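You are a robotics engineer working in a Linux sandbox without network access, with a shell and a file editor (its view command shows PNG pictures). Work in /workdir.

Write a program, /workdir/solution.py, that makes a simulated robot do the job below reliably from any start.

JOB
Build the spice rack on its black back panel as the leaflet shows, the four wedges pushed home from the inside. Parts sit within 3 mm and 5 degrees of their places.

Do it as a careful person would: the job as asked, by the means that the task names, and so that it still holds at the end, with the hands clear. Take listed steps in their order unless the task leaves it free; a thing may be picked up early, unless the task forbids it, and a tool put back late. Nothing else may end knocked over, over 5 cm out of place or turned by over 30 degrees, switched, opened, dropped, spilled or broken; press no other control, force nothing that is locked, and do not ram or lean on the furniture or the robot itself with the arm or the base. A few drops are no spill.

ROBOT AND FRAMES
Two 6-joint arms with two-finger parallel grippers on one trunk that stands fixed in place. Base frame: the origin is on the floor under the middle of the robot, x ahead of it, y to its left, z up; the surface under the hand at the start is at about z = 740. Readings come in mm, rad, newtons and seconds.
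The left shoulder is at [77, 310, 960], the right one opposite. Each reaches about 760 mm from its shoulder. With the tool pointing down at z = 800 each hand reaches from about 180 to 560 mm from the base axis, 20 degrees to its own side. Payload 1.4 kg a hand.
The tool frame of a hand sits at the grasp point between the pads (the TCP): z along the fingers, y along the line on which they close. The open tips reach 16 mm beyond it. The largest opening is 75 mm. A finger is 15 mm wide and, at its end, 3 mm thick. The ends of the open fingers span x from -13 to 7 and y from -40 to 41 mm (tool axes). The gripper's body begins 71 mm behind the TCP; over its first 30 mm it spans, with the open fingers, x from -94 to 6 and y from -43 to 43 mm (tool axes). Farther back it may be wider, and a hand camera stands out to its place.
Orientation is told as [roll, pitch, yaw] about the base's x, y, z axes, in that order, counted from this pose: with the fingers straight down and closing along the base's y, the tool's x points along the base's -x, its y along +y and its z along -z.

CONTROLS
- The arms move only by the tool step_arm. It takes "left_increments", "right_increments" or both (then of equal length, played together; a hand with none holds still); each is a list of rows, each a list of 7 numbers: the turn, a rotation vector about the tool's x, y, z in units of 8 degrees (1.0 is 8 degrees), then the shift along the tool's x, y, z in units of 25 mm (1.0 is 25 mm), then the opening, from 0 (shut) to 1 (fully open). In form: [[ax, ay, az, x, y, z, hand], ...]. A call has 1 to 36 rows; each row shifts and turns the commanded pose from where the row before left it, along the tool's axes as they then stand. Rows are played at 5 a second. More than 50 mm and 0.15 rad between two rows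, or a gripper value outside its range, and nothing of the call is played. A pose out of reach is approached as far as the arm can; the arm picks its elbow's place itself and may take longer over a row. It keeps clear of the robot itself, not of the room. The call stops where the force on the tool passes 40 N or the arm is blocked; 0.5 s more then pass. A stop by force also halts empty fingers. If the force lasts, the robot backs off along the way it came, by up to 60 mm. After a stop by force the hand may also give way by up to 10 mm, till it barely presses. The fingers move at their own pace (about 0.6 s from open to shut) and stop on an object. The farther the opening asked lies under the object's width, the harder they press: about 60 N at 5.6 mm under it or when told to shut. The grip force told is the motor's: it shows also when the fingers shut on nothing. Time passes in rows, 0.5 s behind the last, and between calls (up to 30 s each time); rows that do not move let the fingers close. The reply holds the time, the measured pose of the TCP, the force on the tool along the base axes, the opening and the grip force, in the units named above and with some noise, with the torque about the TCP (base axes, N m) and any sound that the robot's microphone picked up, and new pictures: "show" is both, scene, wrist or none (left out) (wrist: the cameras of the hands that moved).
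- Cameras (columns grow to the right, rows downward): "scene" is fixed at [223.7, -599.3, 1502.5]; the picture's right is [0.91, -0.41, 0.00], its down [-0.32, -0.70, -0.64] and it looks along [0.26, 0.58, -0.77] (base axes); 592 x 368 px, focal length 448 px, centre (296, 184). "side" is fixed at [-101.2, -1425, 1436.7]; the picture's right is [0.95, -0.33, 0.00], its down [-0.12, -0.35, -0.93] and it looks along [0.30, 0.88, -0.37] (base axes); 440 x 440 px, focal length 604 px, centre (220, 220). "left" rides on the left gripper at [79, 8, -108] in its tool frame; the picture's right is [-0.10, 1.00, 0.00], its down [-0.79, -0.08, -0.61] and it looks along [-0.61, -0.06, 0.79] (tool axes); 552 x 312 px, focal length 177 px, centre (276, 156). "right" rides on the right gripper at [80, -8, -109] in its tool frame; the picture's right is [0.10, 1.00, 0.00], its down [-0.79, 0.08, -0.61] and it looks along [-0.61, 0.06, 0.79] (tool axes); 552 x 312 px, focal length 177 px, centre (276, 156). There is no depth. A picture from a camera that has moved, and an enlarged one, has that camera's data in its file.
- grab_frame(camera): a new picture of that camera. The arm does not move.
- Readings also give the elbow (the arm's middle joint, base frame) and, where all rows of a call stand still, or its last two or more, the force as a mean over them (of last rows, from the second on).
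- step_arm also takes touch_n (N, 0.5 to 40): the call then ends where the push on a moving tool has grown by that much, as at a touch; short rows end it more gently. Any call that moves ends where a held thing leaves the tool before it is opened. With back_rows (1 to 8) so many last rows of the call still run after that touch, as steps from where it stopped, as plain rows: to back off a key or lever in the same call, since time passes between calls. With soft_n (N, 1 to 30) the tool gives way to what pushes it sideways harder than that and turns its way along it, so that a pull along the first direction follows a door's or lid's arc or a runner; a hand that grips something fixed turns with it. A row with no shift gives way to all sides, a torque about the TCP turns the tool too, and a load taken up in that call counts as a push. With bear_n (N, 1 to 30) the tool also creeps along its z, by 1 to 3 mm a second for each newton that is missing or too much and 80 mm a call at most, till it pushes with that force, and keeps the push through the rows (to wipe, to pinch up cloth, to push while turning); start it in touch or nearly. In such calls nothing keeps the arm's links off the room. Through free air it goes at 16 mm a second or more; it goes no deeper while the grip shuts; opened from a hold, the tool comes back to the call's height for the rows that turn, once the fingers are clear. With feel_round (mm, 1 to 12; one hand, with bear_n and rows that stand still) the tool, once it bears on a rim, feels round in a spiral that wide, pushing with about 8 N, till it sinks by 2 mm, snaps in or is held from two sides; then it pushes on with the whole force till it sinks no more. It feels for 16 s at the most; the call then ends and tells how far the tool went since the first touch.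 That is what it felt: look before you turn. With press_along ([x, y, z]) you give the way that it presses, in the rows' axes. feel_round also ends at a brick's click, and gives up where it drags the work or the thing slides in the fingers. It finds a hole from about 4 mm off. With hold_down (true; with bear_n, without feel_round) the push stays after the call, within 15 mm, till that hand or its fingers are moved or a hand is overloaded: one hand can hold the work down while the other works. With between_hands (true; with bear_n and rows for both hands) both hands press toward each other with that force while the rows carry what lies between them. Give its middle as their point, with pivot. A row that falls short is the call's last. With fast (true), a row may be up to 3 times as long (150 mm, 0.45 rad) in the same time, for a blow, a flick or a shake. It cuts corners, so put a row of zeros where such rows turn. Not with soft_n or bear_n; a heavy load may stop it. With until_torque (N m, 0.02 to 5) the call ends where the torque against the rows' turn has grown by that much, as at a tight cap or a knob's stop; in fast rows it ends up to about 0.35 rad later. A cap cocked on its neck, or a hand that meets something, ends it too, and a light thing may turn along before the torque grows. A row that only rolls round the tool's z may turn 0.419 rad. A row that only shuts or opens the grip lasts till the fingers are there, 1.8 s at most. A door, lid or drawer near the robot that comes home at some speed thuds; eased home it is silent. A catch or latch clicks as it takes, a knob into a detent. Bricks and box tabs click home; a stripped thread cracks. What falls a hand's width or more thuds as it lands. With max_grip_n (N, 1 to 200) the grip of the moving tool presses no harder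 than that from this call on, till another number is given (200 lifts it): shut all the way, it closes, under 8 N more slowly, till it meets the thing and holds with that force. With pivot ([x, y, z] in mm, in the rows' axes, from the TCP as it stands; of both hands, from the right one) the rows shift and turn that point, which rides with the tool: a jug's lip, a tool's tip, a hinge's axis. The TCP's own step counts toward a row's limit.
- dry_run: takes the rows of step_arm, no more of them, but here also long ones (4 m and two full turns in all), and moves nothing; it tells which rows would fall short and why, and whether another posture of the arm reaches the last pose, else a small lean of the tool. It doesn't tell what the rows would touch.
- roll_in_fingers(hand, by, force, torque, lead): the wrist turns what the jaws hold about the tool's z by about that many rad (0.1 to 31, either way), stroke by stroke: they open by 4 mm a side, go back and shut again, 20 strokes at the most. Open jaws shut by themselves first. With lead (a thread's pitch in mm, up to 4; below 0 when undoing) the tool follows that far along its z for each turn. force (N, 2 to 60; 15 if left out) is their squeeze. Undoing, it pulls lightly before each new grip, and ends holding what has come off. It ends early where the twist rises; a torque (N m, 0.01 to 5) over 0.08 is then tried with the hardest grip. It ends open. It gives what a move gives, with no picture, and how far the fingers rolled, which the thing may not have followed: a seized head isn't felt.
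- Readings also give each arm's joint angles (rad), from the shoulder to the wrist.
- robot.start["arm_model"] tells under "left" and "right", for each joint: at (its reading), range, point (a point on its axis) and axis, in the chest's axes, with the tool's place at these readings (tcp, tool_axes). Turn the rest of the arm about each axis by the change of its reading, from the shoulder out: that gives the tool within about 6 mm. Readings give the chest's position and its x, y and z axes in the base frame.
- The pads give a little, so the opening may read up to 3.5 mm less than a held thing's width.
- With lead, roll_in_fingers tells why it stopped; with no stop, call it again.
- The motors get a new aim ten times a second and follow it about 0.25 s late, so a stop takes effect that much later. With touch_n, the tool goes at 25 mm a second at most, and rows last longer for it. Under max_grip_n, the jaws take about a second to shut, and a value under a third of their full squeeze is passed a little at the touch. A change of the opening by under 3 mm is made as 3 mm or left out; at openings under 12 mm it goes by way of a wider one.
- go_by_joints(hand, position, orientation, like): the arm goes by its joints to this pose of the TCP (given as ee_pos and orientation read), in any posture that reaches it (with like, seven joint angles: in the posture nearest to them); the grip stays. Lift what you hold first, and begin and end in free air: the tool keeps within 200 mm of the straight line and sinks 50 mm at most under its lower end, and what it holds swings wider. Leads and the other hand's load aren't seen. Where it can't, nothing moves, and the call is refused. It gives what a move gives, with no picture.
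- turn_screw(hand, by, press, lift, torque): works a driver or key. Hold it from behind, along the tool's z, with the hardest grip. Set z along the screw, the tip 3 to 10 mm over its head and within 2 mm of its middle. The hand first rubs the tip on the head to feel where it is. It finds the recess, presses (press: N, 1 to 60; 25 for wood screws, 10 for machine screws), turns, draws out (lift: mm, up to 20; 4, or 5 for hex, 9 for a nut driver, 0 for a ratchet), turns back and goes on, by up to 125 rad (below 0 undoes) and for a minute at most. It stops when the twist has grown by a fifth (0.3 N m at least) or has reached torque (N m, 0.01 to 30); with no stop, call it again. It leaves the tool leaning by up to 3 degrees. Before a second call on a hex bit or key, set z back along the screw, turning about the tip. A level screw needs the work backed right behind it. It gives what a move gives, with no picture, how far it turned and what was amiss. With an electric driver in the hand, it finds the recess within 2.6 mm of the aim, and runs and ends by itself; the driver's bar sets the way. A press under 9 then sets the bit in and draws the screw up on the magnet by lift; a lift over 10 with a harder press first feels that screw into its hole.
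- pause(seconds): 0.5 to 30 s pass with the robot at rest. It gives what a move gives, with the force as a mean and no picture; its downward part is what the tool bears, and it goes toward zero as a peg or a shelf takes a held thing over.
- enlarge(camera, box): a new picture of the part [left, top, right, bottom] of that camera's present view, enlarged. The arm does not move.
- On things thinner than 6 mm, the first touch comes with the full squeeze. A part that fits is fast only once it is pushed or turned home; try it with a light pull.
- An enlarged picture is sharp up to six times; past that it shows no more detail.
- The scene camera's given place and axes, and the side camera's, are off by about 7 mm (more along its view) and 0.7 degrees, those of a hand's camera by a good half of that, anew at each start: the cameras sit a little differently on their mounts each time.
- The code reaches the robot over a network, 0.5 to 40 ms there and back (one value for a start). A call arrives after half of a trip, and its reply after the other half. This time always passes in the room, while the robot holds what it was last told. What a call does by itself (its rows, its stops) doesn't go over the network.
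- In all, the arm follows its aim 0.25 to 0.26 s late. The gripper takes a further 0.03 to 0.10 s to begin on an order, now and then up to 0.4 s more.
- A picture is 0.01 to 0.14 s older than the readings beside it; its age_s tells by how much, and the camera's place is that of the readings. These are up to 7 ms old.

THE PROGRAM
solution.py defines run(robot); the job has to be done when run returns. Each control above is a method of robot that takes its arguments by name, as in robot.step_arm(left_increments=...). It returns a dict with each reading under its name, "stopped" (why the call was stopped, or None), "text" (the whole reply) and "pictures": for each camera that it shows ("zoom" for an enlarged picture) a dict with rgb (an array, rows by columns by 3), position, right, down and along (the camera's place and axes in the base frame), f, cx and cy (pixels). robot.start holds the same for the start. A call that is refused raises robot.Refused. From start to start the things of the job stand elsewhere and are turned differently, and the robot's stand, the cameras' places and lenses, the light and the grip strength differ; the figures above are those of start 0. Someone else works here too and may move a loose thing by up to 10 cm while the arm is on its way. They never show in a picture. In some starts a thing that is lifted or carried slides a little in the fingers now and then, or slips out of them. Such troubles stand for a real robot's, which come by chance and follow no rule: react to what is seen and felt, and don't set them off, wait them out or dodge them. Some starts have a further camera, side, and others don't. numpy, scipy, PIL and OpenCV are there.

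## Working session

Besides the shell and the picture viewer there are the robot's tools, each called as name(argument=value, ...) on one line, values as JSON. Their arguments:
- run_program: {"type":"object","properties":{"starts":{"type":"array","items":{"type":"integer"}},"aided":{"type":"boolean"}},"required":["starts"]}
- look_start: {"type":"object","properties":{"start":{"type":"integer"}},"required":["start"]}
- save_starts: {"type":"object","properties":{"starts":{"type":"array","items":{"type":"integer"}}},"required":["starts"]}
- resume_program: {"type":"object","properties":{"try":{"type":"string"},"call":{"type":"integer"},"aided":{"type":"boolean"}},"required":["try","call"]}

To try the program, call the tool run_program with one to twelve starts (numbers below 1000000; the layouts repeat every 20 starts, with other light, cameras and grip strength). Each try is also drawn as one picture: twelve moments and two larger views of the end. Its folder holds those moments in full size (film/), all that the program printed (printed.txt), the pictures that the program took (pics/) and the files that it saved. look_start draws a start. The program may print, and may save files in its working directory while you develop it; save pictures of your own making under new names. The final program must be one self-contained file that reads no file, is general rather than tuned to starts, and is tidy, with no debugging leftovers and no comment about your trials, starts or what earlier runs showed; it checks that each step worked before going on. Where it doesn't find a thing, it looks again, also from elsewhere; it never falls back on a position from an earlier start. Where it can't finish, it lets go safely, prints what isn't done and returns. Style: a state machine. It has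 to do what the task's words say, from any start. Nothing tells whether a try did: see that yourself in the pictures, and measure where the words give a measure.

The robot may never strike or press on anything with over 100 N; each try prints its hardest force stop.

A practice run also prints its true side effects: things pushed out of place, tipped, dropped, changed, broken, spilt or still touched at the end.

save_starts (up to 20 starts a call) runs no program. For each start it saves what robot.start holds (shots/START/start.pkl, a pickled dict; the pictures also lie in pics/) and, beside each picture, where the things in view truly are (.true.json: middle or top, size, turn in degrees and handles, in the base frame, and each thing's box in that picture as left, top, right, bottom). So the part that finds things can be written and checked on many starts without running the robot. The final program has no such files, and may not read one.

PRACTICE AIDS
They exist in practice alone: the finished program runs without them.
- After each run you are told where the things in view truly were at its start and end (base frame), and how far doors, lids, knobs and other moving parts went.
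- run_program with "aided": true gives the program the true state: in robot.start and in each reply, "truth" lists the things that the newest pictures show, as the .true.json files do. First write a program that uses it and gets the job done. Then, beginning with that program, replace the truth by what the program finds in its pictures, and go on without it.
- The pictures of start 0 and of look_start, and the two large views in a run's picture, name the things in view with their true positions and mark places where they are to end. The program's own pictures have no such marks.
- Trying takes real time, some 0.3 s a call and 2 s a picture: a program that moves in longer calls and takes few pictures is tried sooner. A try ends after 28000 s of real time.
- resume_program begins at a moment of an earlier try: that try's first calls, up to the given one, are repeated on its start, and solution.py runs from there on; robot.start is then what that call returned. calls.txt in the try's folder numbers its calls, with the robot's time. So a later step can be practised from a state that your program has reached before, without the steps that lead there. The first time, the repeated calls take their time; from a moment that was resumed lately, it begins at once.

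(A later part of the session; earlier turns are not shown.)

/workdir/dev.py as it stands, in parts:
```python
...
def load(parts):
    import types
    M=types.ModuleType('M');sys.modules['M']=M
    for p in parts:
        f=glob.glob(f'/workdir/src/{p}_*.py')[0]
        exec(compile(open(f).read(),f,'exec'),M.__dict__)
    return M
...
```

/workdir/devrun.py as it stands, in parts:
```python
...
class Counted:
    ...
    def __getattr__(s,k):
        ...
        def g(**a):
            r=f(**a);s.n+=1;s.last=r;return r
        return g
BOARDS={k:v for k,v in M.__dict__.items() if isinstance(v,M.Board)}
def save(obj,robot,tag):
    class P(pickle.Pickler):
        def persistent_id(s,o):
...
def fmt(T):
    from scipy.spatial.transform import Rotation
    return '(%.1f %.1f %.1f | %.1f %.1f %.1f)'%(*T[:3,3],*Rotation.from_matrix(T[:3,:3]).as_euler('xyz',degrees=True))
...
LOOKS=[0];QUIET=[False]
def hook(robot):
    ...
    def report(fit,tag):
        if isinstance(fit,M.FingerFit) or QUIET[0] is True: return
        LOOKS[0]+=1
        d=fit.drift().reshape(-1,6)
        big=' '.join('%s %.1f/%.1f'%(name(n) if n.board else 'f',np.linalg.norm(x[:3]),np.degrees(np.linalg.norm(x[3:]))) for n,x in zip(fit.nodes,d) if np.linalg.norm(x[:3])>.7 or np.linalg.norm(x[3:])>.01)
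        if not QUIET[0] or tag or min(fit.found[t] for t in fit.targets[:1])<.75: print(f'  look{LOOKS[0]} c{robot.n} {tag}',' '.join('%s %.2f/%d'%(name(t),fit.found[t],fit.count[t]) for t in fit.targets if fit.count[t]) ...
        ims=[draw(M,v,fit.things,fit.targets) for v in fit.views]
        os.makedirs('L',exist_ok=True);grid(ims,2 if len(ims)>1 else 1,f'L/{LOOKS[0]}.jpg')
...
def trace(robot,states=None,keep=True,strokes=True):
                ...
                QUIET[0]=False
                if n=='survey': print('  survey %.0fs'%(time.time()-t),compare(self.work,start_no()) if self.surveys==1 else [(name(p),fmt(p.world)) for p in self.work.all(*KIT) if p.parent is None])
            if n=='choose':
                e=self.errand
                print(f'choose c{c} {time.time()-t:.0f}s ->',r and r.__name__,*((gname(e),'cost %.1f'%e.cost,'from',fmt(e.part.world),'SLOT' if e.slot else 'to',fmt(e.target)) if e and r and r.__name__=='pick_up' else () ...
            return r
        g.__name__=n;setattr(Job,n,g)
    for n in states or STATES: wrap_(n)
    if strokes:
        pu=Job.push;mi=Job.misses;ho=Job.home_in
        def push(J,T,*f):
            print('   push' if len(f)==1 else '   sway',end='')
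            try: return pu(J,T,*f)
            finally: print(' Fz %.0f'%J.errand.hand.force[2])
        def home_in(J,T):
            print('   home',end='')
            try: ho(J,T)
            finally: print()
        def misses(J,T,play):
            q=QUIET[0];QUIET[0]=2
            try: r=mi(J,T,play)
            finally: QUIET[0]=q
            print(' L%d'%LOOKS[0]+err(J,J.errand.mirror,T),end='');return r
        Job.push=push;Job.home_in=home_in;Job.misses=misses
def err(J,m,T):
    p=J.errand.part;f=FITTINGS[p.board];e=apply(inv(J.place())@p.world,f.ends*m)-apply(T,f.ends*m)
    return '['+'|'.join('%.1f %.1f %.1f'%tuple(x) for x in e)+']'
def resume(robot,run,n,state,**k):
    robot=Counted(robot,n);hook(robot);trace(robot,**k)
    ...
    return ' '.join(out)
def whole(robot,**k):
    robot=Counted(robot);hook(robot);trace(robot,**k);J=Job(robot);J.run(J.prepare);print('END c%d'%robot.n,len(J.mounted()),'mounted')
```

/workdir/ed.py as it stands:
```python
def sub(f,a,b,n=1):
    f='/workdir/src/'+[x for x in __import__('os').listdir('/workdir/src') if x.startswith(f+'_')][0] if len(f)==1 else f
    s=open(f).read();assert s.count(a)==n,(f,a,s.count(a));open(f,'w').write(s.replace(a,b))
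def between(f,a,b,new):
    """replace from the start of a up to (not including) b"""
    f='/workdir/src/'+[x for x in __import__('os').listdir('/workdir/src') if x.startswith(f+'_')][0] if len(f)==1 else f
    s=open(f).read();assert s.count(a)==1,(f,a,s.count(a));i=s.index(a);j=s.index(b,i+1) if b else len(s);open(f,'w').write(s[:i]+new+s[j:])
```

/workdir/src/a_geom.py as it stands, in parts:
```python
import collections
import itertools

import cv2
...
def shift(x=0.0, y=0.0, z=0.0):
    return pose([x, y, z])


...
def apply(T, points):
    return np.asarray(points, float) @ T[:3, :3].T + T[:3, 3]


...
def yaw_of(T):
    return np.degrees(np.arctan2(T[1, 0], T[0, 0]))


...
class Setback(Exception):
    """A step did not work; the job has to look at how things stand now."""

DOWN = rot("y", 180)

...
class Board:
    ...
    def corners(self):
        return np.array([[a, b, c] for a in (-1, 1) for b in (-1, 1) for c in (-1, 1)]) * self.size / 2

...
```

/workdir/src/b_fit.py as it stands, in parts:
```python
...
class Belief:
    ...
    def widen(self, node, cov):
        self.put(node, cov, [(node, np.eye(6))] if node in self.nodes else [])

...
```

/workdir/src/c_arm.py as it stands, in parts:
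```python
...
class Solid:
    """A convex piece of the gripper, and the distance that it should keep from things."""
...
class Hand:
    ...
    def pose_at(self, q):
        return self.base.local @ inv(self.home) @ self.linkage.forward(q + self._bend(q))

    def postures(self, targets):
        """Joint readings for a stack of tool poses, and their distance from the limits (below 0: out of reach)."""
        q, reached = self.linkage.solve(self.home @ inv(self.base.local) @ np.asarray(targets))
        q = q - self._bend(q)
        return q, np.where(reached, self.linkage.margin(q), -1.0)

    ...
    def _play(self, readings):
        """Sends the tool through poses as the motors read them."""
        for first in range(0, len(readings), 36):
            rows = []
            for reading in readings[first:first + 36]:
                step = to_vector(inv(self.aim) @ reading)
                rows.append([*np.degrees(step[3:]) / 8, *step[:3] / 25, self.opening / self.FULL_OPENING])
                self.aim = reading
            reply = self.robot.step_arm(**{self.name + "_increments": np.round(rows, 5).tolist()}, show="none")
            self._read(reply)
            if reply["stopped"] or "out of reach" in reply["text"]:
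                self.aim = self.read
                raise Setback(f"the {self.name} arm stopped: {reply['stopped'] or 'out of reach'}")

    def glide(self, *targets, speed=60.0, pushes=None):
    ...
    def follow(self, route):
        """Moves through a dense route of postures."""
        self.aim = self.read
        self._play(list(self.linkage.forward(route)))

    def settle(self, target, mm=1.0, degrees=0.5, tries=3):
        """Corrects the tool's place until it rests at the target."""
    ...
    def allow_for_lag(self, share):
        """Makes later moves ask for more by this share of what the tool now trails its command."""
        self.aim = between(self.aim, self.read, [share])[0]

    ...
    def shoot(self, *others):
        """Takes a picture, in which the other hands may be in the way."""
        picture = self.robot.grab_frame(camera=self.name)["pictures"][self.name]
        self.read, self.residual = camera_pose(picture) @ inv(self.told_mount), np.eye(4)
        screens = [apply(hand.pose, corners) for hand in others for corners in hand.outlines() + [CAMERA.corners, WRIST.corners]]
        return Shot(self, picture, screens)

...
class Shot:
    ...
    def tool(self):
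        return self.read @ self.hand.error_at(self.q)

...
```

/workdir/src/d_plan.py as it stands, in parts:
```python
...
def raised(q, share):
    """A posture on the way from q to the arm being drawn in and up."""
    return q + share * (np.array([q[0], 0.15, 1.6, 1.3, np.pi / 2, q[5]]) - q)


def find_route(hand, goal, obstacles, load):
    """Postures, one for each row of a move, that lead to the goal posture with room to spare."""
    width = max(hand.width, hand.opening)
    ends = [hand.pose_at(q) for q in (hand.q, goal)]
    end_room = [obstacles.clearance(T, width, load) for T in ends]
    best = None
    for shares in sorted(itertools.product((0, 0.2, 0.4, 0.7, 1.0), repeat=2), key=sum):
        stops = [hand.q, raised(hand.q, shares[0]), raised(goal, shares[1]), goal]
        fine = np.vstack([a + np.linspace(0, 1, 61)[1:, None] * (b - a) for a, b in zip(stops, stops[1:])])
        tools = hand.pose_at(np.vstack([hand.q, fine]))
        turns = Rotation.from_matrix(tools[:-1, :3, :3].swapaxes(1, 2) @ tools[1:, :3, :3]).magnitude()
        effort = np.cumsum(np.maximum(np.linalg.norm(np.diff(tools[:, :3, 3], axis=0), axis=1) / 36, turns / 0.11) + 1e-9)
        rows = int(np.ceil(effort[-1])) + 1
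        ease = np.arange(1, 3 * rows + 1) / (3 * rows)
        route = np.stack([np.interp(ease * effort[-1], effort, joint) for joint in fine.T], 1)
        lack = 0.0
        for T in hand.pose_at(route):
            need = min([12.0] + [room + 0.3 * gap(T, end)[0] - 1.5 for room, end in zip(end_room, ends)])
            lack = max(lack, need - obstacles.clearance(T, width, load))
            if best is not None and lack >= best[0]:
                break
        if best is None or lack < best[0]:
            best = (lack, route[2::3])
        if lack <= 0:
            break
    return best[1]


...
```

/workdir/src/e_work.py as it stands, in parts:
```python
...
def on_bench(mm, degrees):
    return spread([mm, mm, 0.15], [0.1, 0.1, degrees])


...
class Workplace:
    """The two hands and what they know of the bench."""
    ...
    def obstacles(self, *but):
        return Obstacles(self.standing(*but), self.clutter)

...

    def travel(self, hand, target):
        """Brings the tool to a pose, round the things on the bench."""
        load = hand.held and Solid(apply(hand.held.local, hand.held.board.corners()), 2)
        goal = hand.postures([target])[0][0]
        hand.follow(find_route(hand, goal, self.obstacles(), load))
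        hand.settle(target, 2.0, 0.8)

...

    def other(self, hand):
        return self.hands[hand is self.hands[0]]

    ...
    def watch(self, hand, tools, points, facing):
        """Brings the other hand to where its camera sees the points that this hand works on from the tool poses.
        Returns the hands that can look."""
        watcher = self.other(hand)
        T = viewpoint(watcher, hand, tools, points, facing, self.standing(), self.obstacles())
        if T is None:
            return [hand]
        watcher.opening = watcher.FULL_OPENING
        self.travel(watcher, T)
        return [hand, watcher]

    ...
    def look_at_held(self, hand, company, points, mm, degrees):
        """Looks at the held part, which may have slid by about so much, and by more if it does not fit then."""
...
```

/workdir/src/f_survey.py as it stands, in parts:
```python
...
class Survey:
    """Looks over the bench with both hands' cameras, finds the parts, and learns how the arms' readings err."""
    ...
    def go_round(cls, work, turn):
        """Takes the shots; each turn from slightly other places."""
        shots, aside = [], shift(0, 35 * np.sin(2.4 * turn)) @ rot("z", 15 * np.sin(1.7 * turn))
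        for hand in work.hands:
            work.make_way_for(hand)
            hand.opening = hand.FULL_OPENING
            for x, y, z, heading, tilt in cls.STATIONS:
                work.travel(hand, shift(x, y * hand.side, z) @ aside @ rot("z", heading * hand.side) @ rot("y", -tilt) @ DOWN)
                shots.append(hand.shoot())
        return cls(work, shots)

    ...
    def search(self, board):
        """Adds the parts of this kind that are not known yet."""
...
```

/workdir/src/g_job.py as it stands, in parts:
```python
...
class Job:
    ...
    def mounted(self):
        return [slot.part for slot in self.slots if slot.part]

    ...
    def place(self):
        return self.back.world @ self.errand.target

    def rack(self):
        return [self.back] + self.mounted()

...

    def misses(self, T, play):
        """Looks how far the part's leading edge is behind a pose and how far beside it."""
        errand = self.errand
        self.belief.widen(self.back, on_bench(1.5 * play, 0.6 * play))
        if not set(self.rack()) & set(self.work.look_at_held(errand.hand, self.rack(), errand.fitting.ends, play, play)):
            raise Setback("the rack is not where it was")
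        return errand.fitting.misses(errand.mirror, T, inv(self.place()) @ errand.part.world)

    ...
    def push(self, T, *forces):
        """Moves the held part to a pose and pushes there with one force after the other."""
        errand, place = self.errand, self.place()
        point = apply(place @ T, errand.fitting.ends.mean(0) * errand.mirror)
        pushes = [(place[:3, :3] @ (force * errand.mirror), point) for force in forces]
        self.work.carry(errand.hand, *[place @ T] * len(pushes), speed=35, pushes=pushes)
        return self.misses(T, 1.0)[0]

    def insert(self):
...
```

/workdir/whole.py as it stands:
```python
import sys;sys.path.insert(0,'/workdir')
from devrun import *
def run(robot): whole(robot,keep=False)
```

run_program(starts=[10,3])

```text
start 10: the program ran to its end; ended at 339 s after 460 calls; force stops 0; side effects: none; picture: runs/030_start10/film.png
truly, at the start (base frame, mm): spice rack back middle [382.0, -19.0, 746.0], turned -89.0 degrees; birch side panel middle [400.0, 210.0, 795.0], turned 0.0 degrees; white shelf strip middle [400.0, -215.0, 776.0], turned 0.0 degrees; oak guard rail middle [226.0, 82.0, 744.0], turned -95.0 degrees; walnut wedge middle [501.0, 310.0, 751.0], turned -164.0 degrees; walnut wedge middle [210.0, 279.0, 751.0], turned 101.0 degrees; birch side panel middle [400.0, 155.0, 795.0], turned 0.0 degrees; white shelf strip middle [400.0, -270.0, 776.0], turned 0.0 degrees; oak guard rail middle [218.0, -194.0, 744.0], turned -96.0 degrees; walnut wedge middle [317.0, -353.0, 751.0], turned 88.0 degrees; walnut wedge middle [519.0, -359.0, 751.0], turned -128.0 degrees; black divider middle [400.0, 265.0, 776.0], turned 0.0 degrees; leaflet middle [643.0, 41.0, 873.0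], turned -92.0 degrees; green plug middle [282.0, -521.0, 747.0], turned 0.0 degrees; white rocker switch middle [340.0, 510.0, 760.0], turned -90.0 degrees; green plug middle [327.0, -521.0, 747.0], turned 0.0 degrees
truly, at the end (base frame, mm): spice rack back middle [382.0, -18.0, 746.0], turned -89.0 degrees; birch side panel middle [380.0, 82.0, 790.0], turned 1.0 degrees; white shelf strip middle [397.0, -18.0, 782.0], turned 91.0 degrees; oak guard rail middle [226.0, 82.0, 744.0], turned -95.0 degrees; walnut wedge middle [501.0, 310.0, 751.0], turned -164.0 degrees; walnut wedge middle [210.0, 279.0, 751.0], turned 101.0 degrees; birch side panel middle [384.0, -118.0, 790.0], turned 1.0 degrees; white shelf strip middle [307.0, -19.0, 782.0], turned 91.0 degrees; oak guard rail middle [218.0, -194.0, 744.0], turned -96.0 degrees; walnut wedge middle [317.0, -353.0, 751.0], turned 88.0 degrees; walnut wedge middle [519.0, -359.0, 751.0], turned -128.0 degrees; black divider middle [352.0, -19.0, 782.0], turned 1.0 degrees; green plug middle [282.0, -521.0, 747.0], turned 0.0 degrees; green plug middle [327.0, -521.0, 747.0], turned 0.0 degrees; blue plug middle [242.0, -521.0, 747.0], turned 0.0 degrees; blue plug middle [197.0, -521.0, 747.0], turned 0.0 degrees
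home L37[0.4 0.5 0.6|0.4 -0.5 0.7]
   push L38[0.5 0.2 2.0|0.5 -0.6 1.9] Fz 1
   home L39[0.3 0.1 -0.3|0.3 -0.5 -1.1]
   push L40[0.3 0.1 3.1|0.3 -0.4 1.3] Fz 4
   sway L41[0.2 0.3 -1.8|0.2 -0.1 -3.1] Fz -0
   push L42[-0.4 0.5 0.0|-0.4 0.3 0.2] Fz 8
release c345
  look43 c354  back 0.93/371 side 0.76/80 side 0.82/207 shelf 0.89/192 shelf 0.75/285 | moved back 1.2/0.2 f 1.1/0.2 f 0.8/0.1
off by [-0.3  0.3  0.1 -0.2  0.   0.1]
choose c354 1s -> pick_up left divider u0 turn0 tilt8 cost 0.9 from (401.0 264.5 775.7 | -0.2 -0.1 -0.1) SLOT (0.0 -30.0 36.0 | 0.0 0.0 90.0)
pick_up c354
  look44 c358  divider 0.90/184 | moved f 0.8/0.2
  look45 c363  divider 0.90/196 | moved divider 0.8/0.3
line_up c368
  look46 c379  divider 0.80/389 back 0.80/284 side 0.67/96 side 0.97/152 shelf 0.86/235 shelf 0.77/193 | moved back 0.8/0.2
insert c379
   home L47[0.7 -1.2 1.3|0.7 -0.9 1.0] L48[0.2 0.4 -0.0|0.2 0.3 0.2]
   push L49[0.6 -0.1 -0.8|0.6 -0.4 -0.5] Fz 1
   home L50[0.8 0.2 0.4|0.8 -0.0 0.4] L51[0.3 0.3 -0.5|0.3 0.0 -1.0]
   push L52[-0.1 0.2 -0.4|-0.1 -0.1 -0.7] Fz 2
   push  look53 c428  divider 0.74/186 back 0.82/342 side 0.86/79 side 0.87/180 shelf 0.84/319 shelf 0.82/171 | moved f 0.9/0.1
 L53[-0.2 0.0 0.2|-0.2 -0.1 -0.0] Fz 8
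release c428
  look54 c437  back 0.81/360 side 0.73/82 side 0.87/169 shelf 0.83/289 shelf 0.77/217 divider 0.71/310 | moved f 1.0/0.3
off by [-0.3 -0.1  0.1  0.1 -0.   0.1]
choose c437 2s -> pick_up right rail u-30 turn0 tilt8 cost 0.8 from (226.7 81.4 744.7 | 0.0 0.0 85.1) SLOT (0.0 -32.0 70.5 | 0.0 0.0 180.0)
pick_up c437
Setback: the right arm stopped: out of reach
recover c439
survey c439
  survey 16s [('back', '(382.9 -18.4 745.7 | 0.1 -0.1 -89.1)'), ('rail', '(226.7 81.4 744.7 | 0.0 0.0 85.1)'), ('rail', '(218.8 -193.5 744.4 | 0.1 0.0 83.5)'), ('wedge', '(501.8 308.5 751.0 | 0.0 -0.0 -165.1)'), ('wedge', '(317.0 -354.1 751.0 | -0.0 -0.0 85.9)'), ('wedge', '(519.1 -359.0 751.0 | 0.0 0.0 -127.2)'), ('wedge', '(211.4 278.8 750.6 | 0.0 -0.0 100.9)')]
Setback: the right arm stopped: out of reach
recover c458
survey c458
  survey 2s [('back', '(382.9 -18.4 745.7 | 0.1 -0.1 -89.1)'), ('rail', '(226.7 81.4 744.7 | 0.0 0.0 85.1)'), ('rail', '(218.8 -193.5 744.4 | 0.1 0.0 83.5)'), ('wedge', '(501.8 308.5 751.0 | 0.0 -0.0 -165.1)'), ('wedge', '(317.0 -354.1 751.0 | -0.0 -0.0 85.9)'), ('wedge', '(519.1 -359.0 751.0 | 0.0 0.0 -127.2)'), ('wedge', '(211.4 278.8 750.6 | 0.0 -0.0 100.9)')]
Setback: the left arm stopped: out of reach
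END c460 5 mounted

start 3: the program ran to its end; ended at 770 s after 1071 calls; force stops 0; side effects: none; picture: runs/030_start3/film.png
truly, at the start (base frame, mm): spice rack back middle [462.0, -14.0, 746.0], turned -91.0 degrees; birch side panel middle [450.0, 210.0, 795.0], turned 0.0 degrees; white shelf strip middle [450.0, -215.0, 776.0], turned 0.0 degrees; oak guard rail middle [278.0, 142.0, 744.0], turned -87.0 degrees; walnut wedge middle [289.0, 347.0, 751.0], turned 77.0 degrees; walnut wedge middle [591.0, 291.0, 751.0], turned -119.0 degrees; birch side panel middle [450.0, 155.0, 795.0], turned 0.0 degrees; white shelf strip middle [450.0, -270.0, 776.0], turned 0.0 degrees; oak guard rail middle [275.0, -205.0, 744.0], turned -84.0 degrees; walnut wedge middle [581.0, -181.0, 751.0], turned -6.0 degrees; walnut wedge middle [452.0, -393.0, 751.0], turned -31.0 degrees; black divider middle [450.0, 265.0, 776.0], turned 0.0 degrees; green rocker switch middle [310.0, 510.0, 760.0], turned -90.0 degrees; white rocker switch middle [390.0, 510.0, 760.0], turned -90.0 degrees; clear fuse cover middle [285.0, 630.0, 752.0], turned -90.0 degrees; yellow rocker switch middle [470.0, 510.0, 760.0], turned -90.0 degrees
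truly, at the end (base frame, mm): spice rack back middle [417.0, -33.0, 746.0], turned -92.0 degrees; birch side panel middle [420.0, 66.0, 790.0], turned -2.0 degrees; white shelf strip middle [432.0, -34.0, 782.0], turned 88.0 degrees; oak guard rail middle [475.0, -35.0, 816.0], turned -92.0 degrees; walnut wedge middle [388.0, 68.0, 832.0], turned 88.0 degrees; walnut wedge middle [382.0, -133.0, 832.0], turned -92.0 degrees; birch side panel middle [414.0, -134.0, 790.0], turned -2.0 degrees; white shelf strip middle [342.0, -32.0, 782.0], turned 88.0 degrees; oak guard rail middle [385.0, -33.0, 816.0], turned -92.0 degrees; walnut wedge middle [472.0, -136.0, 832.0], turned -92.0 degrees; walnut wedge middle [478.0, 65.0, 832.0], turned 88.0 degrees; black divider middle [387.0, -33.0, 782.0], turned -2.0 degrees; leaflet middle [736.0, -58.0, 873.0], turned -87.0 degrees; green plug middle [377.0, -521.0, 747.0], turned 0.0 degrees
dge 0.86/14 | moved wedge 0.4/1.2 back 0.8/0.3
insert c909
   home L130[-3.9 -1.0 -1.6] L131[2.3 -0.0 -0.6] L132[1.1 -0.8 -0.5]  look133 c929  wedge 0.74/76 back 0.77/149 side 0.84/25 side 0.92/169 shelf 0.83/156 shelf 0.84/107 divider 0.67/86 rail 0.81/288 rail 0.94/176 wedge 0.75/8 wedge 0.86/7 | moved f 0.8/0.2 f 0.8/0.1
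 L133[-0.2 0.3 0.4]
   push L134[0.2 0.4 0.6] Fz -1
   push  look135 c939  wedge 0.73/62 back 0.92/184 side 0.83/24 side 0.96/168 shelf 0.79/153 shelf 0.79/102 divider 0.71/70 rail 0.83/280 rail 0.95/183 wedge 0.75/8 wedge 0.86/7 | moved f 1.4/0.1 f 1.3/0.1
 L135[-0.1 -0.0 0.7] Fz -0
   push L136[-1.6 -0.5 -0.2] Fz -1
   push L137[3.4 -0.7 0.7] Fz -1
   push L138[0.6 -0.8 0.1] Fz 1
release c954
  look139 c961  back 0.90/260 side 0.77/26 side 0.89/188 shelf 0.84/110 shelf 0.65/85 divider 0.74/19 rail 0.83/222 rail 0.92/197 wedge 0.97/102 wedge 0.75/12 wedge 1.00/7 | moved back 1.9/0.2 f 0.7/0.1
off by [-0.4 -0.4 -0.3  0.  -0.2  0.1]
choose c961 4s -> pick_up right wedge u-15 turn0 tilt24 slew16 cost 6.4 from (581.8 -180.5 751.0 | -0.0 -0.0 -5.2) to (360.0 -440.0 751.0 | 0.0 0.0 60.0)
pick_up c961
  look140 c967  wedge 0.93/73 | moved wedge 1.2/0.4 f 1.3/0.2
  look141 c973  wedge 0.92/73 | moved wedge 0.7/0.1
put_down c979
  look142 c983  wedge 0.78/9 | moved wedge 1.1/1.0
  look143 c990  wedge 0.78/74 | moved wedge 1.2/0.0 f 0.8/0.1
choose c990 1s -> pick_up right wedge u-18 turn180 tilt8 cost 1.5 from (357.6 -440.4 751.0 | 0.0 0.0 60.1) SLOT (101.0 58.0 86.0 | 0.0 0.0 0.0)
pick_up c990
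  look144 c993  wedge 0.91/96 | moved wedge 2.4/0.3
  look145 c997  wedge 0.95/101 | moved wedge 0.9/0.1
line_up c1000
  look146 c1009  wedge 0.93/84 back 0.78/126 side 0.89/27 side 0.93/157 shelf 0.86/72 shelf 0.76/130 divider 0.75/85 rail 0.73/237 rail 0.92/251 wedge 0.90/48 wedge 0.78/18 wedge 1.00/4 | moved wedge 2.1/0.6 f 0.9/0.1 back 0.8/0.1 f 1.3/0.1
insert c1009
   home L147[-6.8 -0.7 -1.7] L148[2.7 0.4 0.0] L149[0.1 -0.2 -1.3] L150[0.2 -0.1 -1.4] L151[2.2 -1.3 -1.4] L152[0.8 -0.7 0.4]
   push L153[1.2 -0.0 0.3] Fz -0
   push L154[-0.3 0.1 1.4] Fz -3
   push L155[2.9 -0.8 -0.5] Fz -0
   push L156[3.4 -0.4 0.7] Fz -2
   push L157[0.8 -0.4 0.4] Fz -1
release c1064
  look158 c1071  back 0.79/232 side 0.86/22 side 0.88/185 shelf 0.80/46 shelf 0.74/93 divider 0.81/26 rail 0.66/161 rail 0.89/196 wedge 0.93/56 wedge 0.96/97 wedge 0.86/14 wedge 1.00/8 | moved back 1.8/0.2
off by [-0.1 -0.6 -0.1 -0.   0.   0. ]
choose c1071 0s -> None
END c1071 11 mounted
```

```bash
cd /workdir
cp -r src src_030; grep -v '^  look' runs/030_start3/printed.txt | sed 's/  look.*//' | sed -n '/pick_up right rail\|pick_up left rail/,$p' | head -75 | cut -c1-190; ls runs/030_start3/film
```

```text
choose c466 2s -> pick_up right rail u-30 turn0 tilt8 cost 1.0 from (275.6 -205.5 744.5 | -0.0 0.0 96.2) SLOT (0.0 -32.0 70.5 | 0.0 0.0 180.0)
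pick_up c466
line_up c481
insert c491
   home L66[1.3 1.2 2.2|0.9 1.2 -0.2] L67[-0.1 1.1 -1.7|-0.1 0.7 -1.9] L68[1.7 -0.7 2.9|1.6 -1.0 1.8] L69[-0.3 1.4 -1.7|-0.3 0.9 -1.7] L70[0.6 0.4 1.2|0.5 0.1 0.6]
   push L71[-0.2 -1.1 0.2|-0.1 0.1 1.2] Fz 1
   push L72[-2.3 -0.2 -0.3|-2.5 1.9 -1.6] Fz 1
   push
 L74[-2.0 -0.1 -0.6|-2.1 1.7 -1.1] Fz -1
   push
 L75[-1.9 -0.1 -2.4|-1.7 1.9 4.8] Fz 4
   sway
 L76[-0.8 0.1 -6.4|-0.5 0.6 2.8] Fz -1
   push L77[-0.4 -0.2 -2.1|-0.4 0.7 -0.2] Fz -2
   push L78[-0.4 -0.1 -0.2|-0.4 0.7 0.1] Fz 7
release c581
off by [-0.1  0.1 -0.  -0.1  0.  -0.2]
choose c590 1s -> pick_up right rail u-30 turn0 tilt8 cost 1.4 from (278.7 141.5 744.3 | -0.0 0.1 93.0) SLOT (0.0 58.0 70.5 | 0.0 0.0 180.0)
pick_up c590
line_up c604
insert c614
   home L83[1.7 0.4 0.7|1.8 2.1 0.5] L84[0.7 -0.3 -0.3|0.4 0.6 1.3] L85[0.7 -0.5 2.0|0.5 0.4 3.4] L86[0.4 0.5 -0.0|0.2 0.3 1.0]
   push L87[0.6 0.2 -0.0|0.5 -0.0 0.8] Fz 0
   push L88[0.6 0.3 -0.9|-0.2 -0.9 3.7] Fz -2
   sway L89[1.1 -0.7 1.0|1.9 -1.2 -4.3] Fz 0
   push L90[0.9 -0.4 2.8|1.0 -0.5 0.6] Fz -1
   sway L91[0.6 0.8 -3.1|0.5 -0.8 -2.2] Fz 0
   push L92[0.6 0.3 0.8|0.6 -0.1 2.4] Fz -0
   push L93[0.3 0.3 1.9|0.3 0.4 2.2] Fz 0
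   push L94[0.1 0.5 0.2|0.1 0.6 0.1] Fz 7
release c698
off by [0.1 0.5 0.1 0.  0.  0. ]
choose c707 4s -> pick_up left wedge u-18 turn180 tilt0 cost 1.8 from (288.8 347.5 751.0 | -0.0 -0.0 78.2) SLOT (-101.0 -32.0 86.0 | 0.0 0.0 180.0)
pick_up c707
line_up c721
insert c729
   home L99[-5.6 -0.4 -1.2] L100[6.0 1.7 -1.2] L101[1.3 1.3 0.1] L102[0.0 0.4 -0.3]
   push L103[1.5 0.5 0.4] Fz 0
   push L104[2.5 -0.3 1.7] Fz 0
   push L105[0.5 -0.2 2.9] Fz 3
   push L106[-1.6 0.2 1.9] Fz 5
   push L107[0.4 0.5 1.3] Fz 4
release c774
off by [-0.5  0.2 -0.1 -0.2 -0.3 -0. ]
choose c781 3s -> pick_up right wedge u-18 turn0 tilt24 cost 3.5 from (451.7 -392.4 751.1 | -0.0 -0.0 -30.5) SLOT (-101.0 58.0 86.0 | 0.0 0.0 180.0)
pick_up c781
line_up c796
insert c803
   home L112[-1.4 0.6 0.2] L113[0.5 -0.9 0.6] L114[0.5 -1.3 -0.0]
 L116[0.7 0.2 -0.8]
   push L117[-0.2 -0.1 -0.1] Fz -1
   push L118[-0.9 0.9 -1.5] Fz 2
   push L119[-0.0 0.5 0.3] Fz -1
   push L120[2.9 0.2 0.3] Fz -0
   push L121[0.6 0.2 0.5] Fz -2
release c852
off by [-0.5  0.4  0.1 -0.   0.  -0.1]
choose c859 6s -> pick_up left wedge u-18 turn180 tilt24 cost 5.3 from (590.8 290.7 751.0 | 0.0 -0.0 -118.9) to (260.0 -200.0 751.0 | 0.0 0.0 120.0)
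pick_up c859
put_down c874
choose c891 2s -> pick_up right wedge u-18 turn180 tilt8 cost 1.3 from (261.3 -198.7 751.0 | -0.0 0.0 120.2) SLOT (101.0 -32.0 86.0 | 0.0 0.0 0.0)
pick_up c891
line_up c902
insert c909
   home L130[-3.9 -1.0 -1.6] L131[2.3 -0.0 -0.6] L132[1.1 -0.8 -0.5]
 L133[-0.2 0.3 0.4]
   push L134[0.2 0.4 0.6] Fz -1
   push
 L135[-0.1 -0.0 0.7] Fz -0
   push L136[-1.6 -0.5 -0.2] Fz -1
   push L137[3.4 -0.7 0.7] Fz -1
   push L138[0.6 -0.8 0.1] Fz 1
release c954
off by [-0.4 -0.4 -0.3  0.  -0.2  0.1]
choose c961 4s -> pick_up right wedge u-15 turn0 tilt24 slew16 cost 6.4 from (581.8 -180.5 751.0 | -0.0 -0.0 -5.2) to (360.0 -440.0 751.0 | 0.0 0.0 60.0)
00_0s.png
01_26s.png
02_91s.png
03_114s.png
04_143s.png
05_178s.png
06_251s.png
07_312s.png
08_388s.png
09_477s.png
10_665s.png
11_770s.png
```

View /workdir/runs/030_start3/film.png

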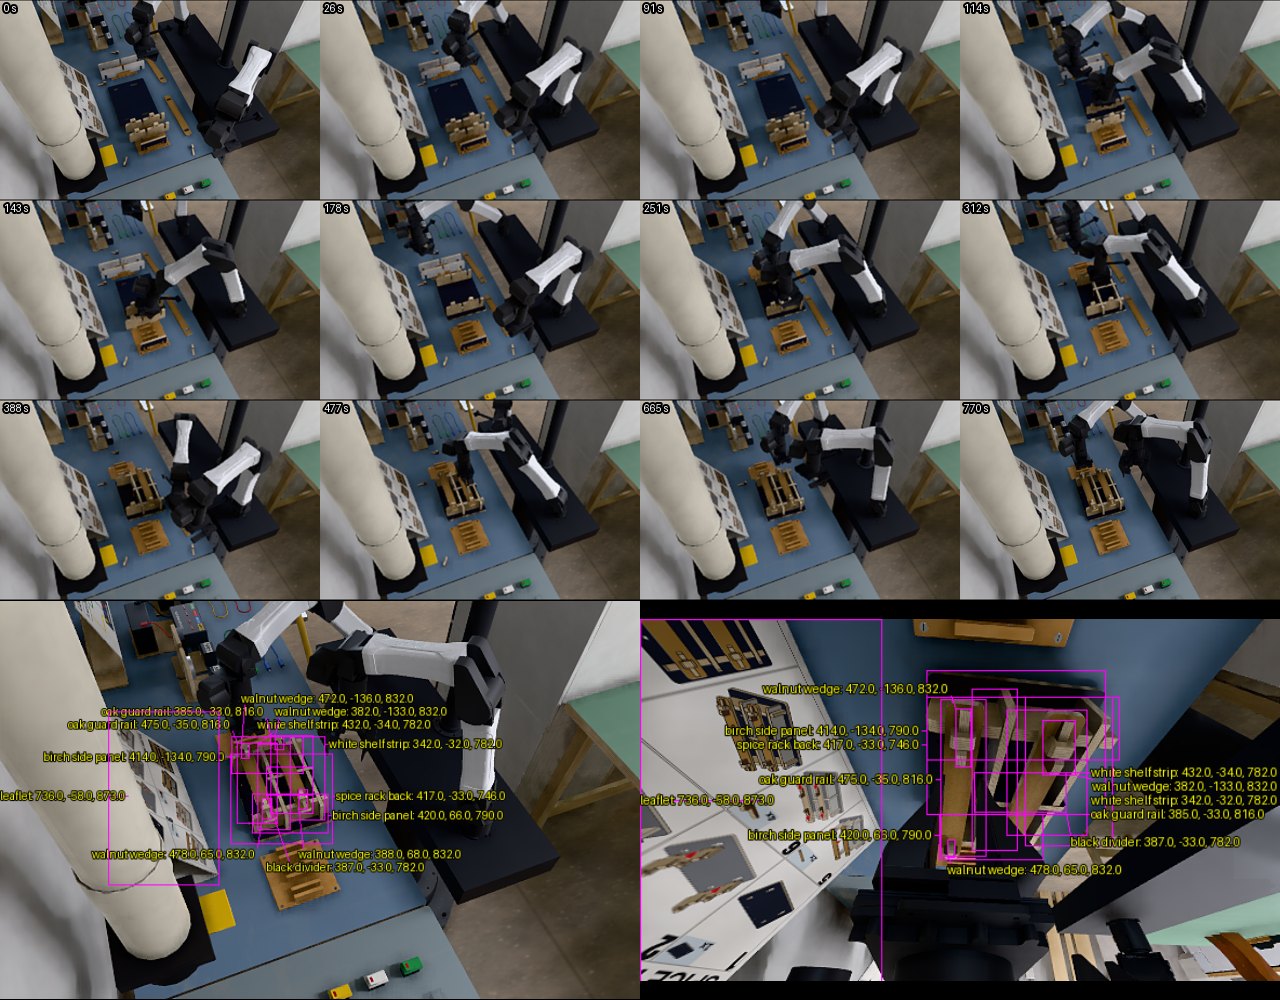

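```bash
cd /workdir; grep -rh -i -o '.\{0,200\}\(near the robot\|out of reach\|too near\|clear of\).\{0,250\}' runs/0*/printed.txt | sort | uniq -c | sort -rn | head -8; python3 - <<'E'
from PIL import Image
import glob
f=sorted(glob.glob('/workdir/runs/030_start10/film/*'));print(f[-4:])
ims=[Image.open(x) for x in f[-3:]];w,h=ims[0].size
W=Image.new('RGB',(w*3,h));[W.paste(i,(k*w,0)) for k,i in enumerate(ims)];W.save('/workdir/v/z.png')
E
tail -28 runs/030_start10/calls.txt | tr '\n' ';'
```

```text
      2 Setback: the right arm stopped: out of reach
      1 right hand out of reach, approached as far as the arm can: row 6 (row 6: joint 4 at its end (1 is at the shoulder); short by 16.0 mm and 0.0 rad)
      1 Setback: the left arm stopped: out of reach
['/workdir/runs/030_start10/film/08_212s.png', '/workdir/runs/030_start10/film/09_254s.png', '/workdir/runs/030_start10/film/10_303s.png', '/workdir/runs/030_start10/film/11_339s.png']
433 295.9 s grab_frame;434 296.5 s enlarge;435 296.5 s enlarge;436 296.6 s enlarge;437 296.6 s enlarge;438 303.1 s step_arm;439 306.1 s step_arm;440 310.5 s step_arm;441 313.1 s step_arm;442 313.2 s grab_frame;443 315.8 s step_arm;444 316.5 s step_arm;445 316.6 s grab_frame;446 319.2 s step_arm;447 319.9 s step_arm;448 320.0 s grab_frame;449 322.4 s step_arm;450 323.2 s step_arm;451 323.2 s grab_frame;452 325.6 s step_arm;453 325.7 s grab_frame;454 327.5 s step_arm;455 328.2 s step_arm;456 328.3 s grab_frame;457 331.3 s step_arm;458 334.1 s step_arm;459 336.9 s step_arm;460 339.3 s step_arm;
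```

View /workdir/v/z.png

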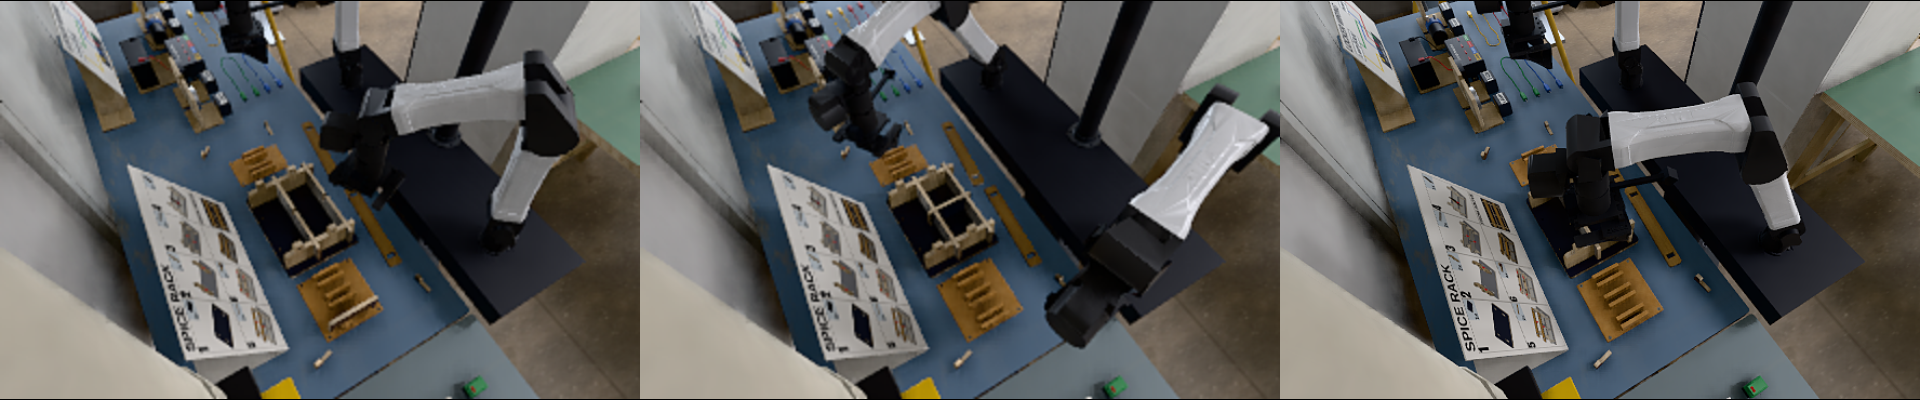

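```bash
cd /workdir; cat > t6.py <<'E'
from devrun import *
class R: start=pickle.load(open('shots/10/start.pkl','rb'))
W=Workplace(R);print(np.degrees(W.hands[0].linkage.range).round(0).T)
for turn in range(3):
  aside=shift(0, 35 * np.sin(2.4 * turn)) @ rot("z", 15 * np.sin(1.7 * turn))
  for h in W.hands:
    T=[shift(x, y * h.side, z) @ aside @ rot("z", heading * h.side) @ rot("y", -tilt) @ DOWN for x, y, z, heading, tilt in Survey.STATIONS]
    q,m=h.postures(T);print(turn,h.name,m,np.degrees(q[0]).round())
h=W.hands[1]
for g in GRASPS[RAIL]:
    T=shift(226.7,81.4,744.7)@rot('z',85.1)@g.tool
    if abs((g.tool@[1,0,16,1])[0]+30)<1 and abs(yaw_of(g.tool@DOWN))<1: q,m=h.postures([T,T@HOVER]);print(m,np.degrees(q[1]).round())
for h in W.hands:
    q,m=h.postures([shift(290, h.side * 370, 990) @ rot("z", h.side * 10) @ DOWN]);print('park',m,np.degrees(q))
print(np.degrees(raised(q[0],1)),fmt(h.pose_at(raised(q[0],1))@DOWN))
E
python3 t6.py; cat runs/030_start10/pics/$(ls runs/030_start10/pics | tail -2 | head -1) | head -c 600
```

```text
[[-148.  -88.   22.  -88.    2. -118.]
 [ 173.  118.  175.   88.  178.  118.]]
0 left [0.04 0.26 0.51 0.24 0.15 0.38] [37. 35. 64. 86. 88. 17.]
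0 right [0.04 0.26 0.51 0.24 0.15 0.38] [37. 35. 64. 86. 88. 17.]
1 left [0.1  0.26 0.53 0.25 0.15 0.4 ] [32. 30. 72. 82. 87. 27.]
1 right [-0.03  0.27  0.48  0.24  0.13  0.32] [41. 41. 55. 89. 89.  6.]
2 left [-0.04  0.25  0.52  0.24  0.06  0.38] [41. 42. 52. 90. 88. 17.]
2 right [0.09 0.27 0.5  0.24 0.21 0.36] [32. 30. 72. 83. 88. 16.]
[ 0.16 -0.15] [ 70.  77.  25.  97.  95. -15.]
[0.49 0.31] [ 69.  55.  63.  70.  92. -16.]
[0.78 0.62] [ 67.  42.  85.  53.  89. -18.]
[0.99 0.84] [ 66.  34.  98.  40.  87. -19.]
[1.13 1.06] [ 64.  27. 111.  27.  84. -20.]
[0.96 0.92] [ 62.  20. 122.  15.  80. -21.]
[0.81 0.73] [ 59.  16. 133.   1.  76. -22.]
[0.7 0.6] [ 57.  14. 140.  -9.  73. -22.]
[0.6  0.48] [ 55.  14. 147. -21.  69. -22.]
park [0.18] [[-15.8    2.75  99.51  77.9   90.16  -5.79]]
park [0.18] [[-15.77   2.79  99.49  77.88  90.17  -5.78]]
[-15.77   8.59  91.67  74.48  90.    -5.78] (337.0 -382.8 993.0 | -0.4 -5.3 -10.0)
{"position": [246.6, 86.0, 1074.5], "right": [-0.9231, 0.3842, -0.0172], "down": [0.3447, 0.8462, 0.4065], "along": [0.1708, 0.3692, -0.9135], "f": 176.7, "cx": 276.0, "cy": 156.0, "age_s": 0.089}
```

```bash
cd /workdir; python3 - <<'E'
from ed import *
sub('a','''DOWN = rot("y", 180)''','''class OutOfReach(Setback):
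    """An arm fell short of a pose that it was sent to."""


DOWN = rot("y", 180)''')
sub('c','''                raise Setback(f"the {self.name} arm stopped: {reply['stopped'] or 'out of reach'}")
''','''                if reply["stopped"]:
                    raise Setback(f"the {self.name} arm was stopped: {reply['stopped']}")
                raise OutOfReach(f"the {self.name} arm fell short")
''')
sub('d','''def find_route(hand, goal, obstacles, load):
    """Postures, one for each row of a move, that lead to the goal posture with room to spare."""''','''def find_route(hand, goal, obstacles, load, detour):
    """Postures, one for each row of a move, that lead to the goal posture with room to spare.
    On the way the arm is drawn in and up by at least the share that the detour gives."""''')
sub('d','''itertools.product((0, 0.2, 0.4, 0.7, 1.0), repeat=2), key=sum):''','''itertools.product([s for s in (0, 0.2, 0.4, 0.7, 1.0) if s >= detour], repeat=2), key=sum):''')
between('e','''    def travel(self, hand, target):''','''    def other(''','''    def swing(self, hand, target):
        """Brings the tool near a pose, round the things on the bench."""
        load = hand.held and Solid(apply(hand.held.local, hand.held.board.corners()), 2)
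        goal, margin = (result[0] for result in hand.postures([target]))
        for detour in (0, 0.4, 1.0) if margin > 0 else ():
            with contextlib.suppress(OutOfReach):
                return hand.follow(find_route(hand, goal, self.obstacles(), load, detour))
        raise OutOfReach(f"the {hand.name} arm cannot get to where it is needed")

    def travel(self, hand, target):
        self.swing(hand, target)
        hand.settle(target, 2.0, 0.8)

    def park(self, hand):
        rest = shift(300, hand.side * 370, 980) @ rot("z", hand.side * 10) @ DOWN
        if gap(hand.pose, rest)[0] > 20:
            self.swing(hand, rest)

''')
sub('a','import collections\n','import collections\nimport contextlib\n')
sub('e','''        self.travel(watcher, T)
''','''        self.swing(watcher, T)
''')
sub('f','''                work.travel(hand, shift(x, y * hand.side, z) @ aside @ rot("z", heading * hand.side) @ rot("y", -tilt) @ DOWN)
                shots.append(hand.shoot())
''','''                poses = [shift(x, y * hand.side, z) @ aside @ rot("z", heading * hand.side) @ rot("y", -tilt - more) @ DOWN
                         for more in range(0, 20, 3)]
                work.travel(hand, poses[(hand.postures(poses)[1] > 0.1).argmax()])
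                shots.append(hand.shoot())
''')
between('g','''    def misses(self, T, play):''','''    def push(''','''    def look_at_joint(self, play):
        errand = self.errand
        self.belief.widen(self.back, on_bench(1.5 * play, 0.6 * play))
        if not set(self.rack()) & set(self.work.look_at_held(errand.hand, self.rack(), errand.fitting.ends, play, play)):
            raise Setback("the rack is not where it was")

    def misses(self, T):
        """How far the part's leading edge is behind a pose and how far beside it."""
        return self.errand.fitting.misses(self.errand.mirror, T, inv(self.place()) @ self.errand.part.world)

    def home_in(self, T):
        """Runs the held part up to a pose, again and again, until it is felt and seen to end in line.
        The joints stick in small moves, but a run from the same way ends in the same place."""
        hand = self.errand.hand
        run_up = shift(*-12 * self.errand.fitting.way) @ T
        for attempt in range(12):
            self.work.carry(hand, *[self.place() @ run_up] * 2, self.place() @ T, speed=30)
            slack = np.array([1.2, 0.5]) * (1 + attempt / 8)
            if (np.abs(self.misses(T)) < slack).all():
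                self.look_at_joint(0.3)
                if (np.abs(self.misses(T)) < 1.2 * slack).all():
                    break
            hand.allow_for_lag(0.7 if attempt < 3 else 0.4)

''')
sub('g','''        return self.misses(T, 1.0)[0]
''','''        self.look_at_joint(1.0)
        return self.misses(T)[0]
''')
between('/workdir/devrun.py','    if strokes:','def err(','''    if strokes:
        pu=Job.push;la=Job.look_at_joint;ho=Job.home_in;car=Workplace.carry;CUR=[None]
        def push(J,T,*f):
            print('   push' if len(f)==1 else '   sway',end='');CUR[0]=(J,T)
            try: return pu(J,T,*f)
            finally: print(' Fz %.0f'%J.errand.hand.force[2]);CUR[0]=None
        def home_in(J,T):
            print('   home',end='');CUR[0]=(J,T)
            try: ho(J,T)
            finally: print();CUR[0]=None
        def look(J,play):
            q=QUIET[0];QUIET[0]=2
            try: la(J,play)
            finally: QUIET[0]=q
            if CUR[0]: print(' L%d'%LOOKS[0]+err(J,J.errand.mirror,CUR[0][1]),end='')
        def carry(W,*a,**k):
            car(W,*a,**k)
            if CUR[0] and not k.get('pushes'): J,T=CUR[0];print(' '+err(J,J.errand.mirror,T),end='')
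        Job.push=push;Job.home_in=home_in;Job.look_at_joint=look;Workplace.carry=carry
''')
sub('/workdir/devrun.py',"r=f(**a);s.n+=1;s.last=r;return r","""r=f(**a);s.n+=1;s.last=r
            for line in r.get('text','').split('\\n'):
                if re.search('reach|short|sound|thud|click|left the|slip|stopped',line): print('  TEXT c%d'%s.n,line[:260])
            return r""")
between('/workdir/devrun.py','def whole(',None,'''def whole(robot,**k):
    out=sys.stdout;sys.stdout=log=open('log.txt','w',buffering=1);t=time.time()
    try:
        robot=Counted(robot);hook(robot);trace(robot,**k);J=Job(robot);J.run(J.prepare);print('END c%d'%robot.n,len(J.mounted()),'mounted; real %.0f min cpu %.0f s'%((time.time()-t)/60,time.process_time()))
    finally:
        sys.stdout=out;log.close()
        L=open('log.txt').read().split('\\n');print('back_offs',sum(l.startswith('back_off') for l in L),'sways',sum('sway' in l for l in L))
        print('\\n'.join(l[:150] for l in L if re.search('Setback|END|Not done',l))[-900:])
''')
sub('/workdir/devrun.py',"if not QUIET[0] or tag or min(fit.found[t] for t in fit.targets[:1])<.75:","if not QUIET[0] or tag or min(fit.found[t] for t in fit.targets[:1])<.7:")
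E
python3 -c "import devrun"
```

```text
(no output)
```

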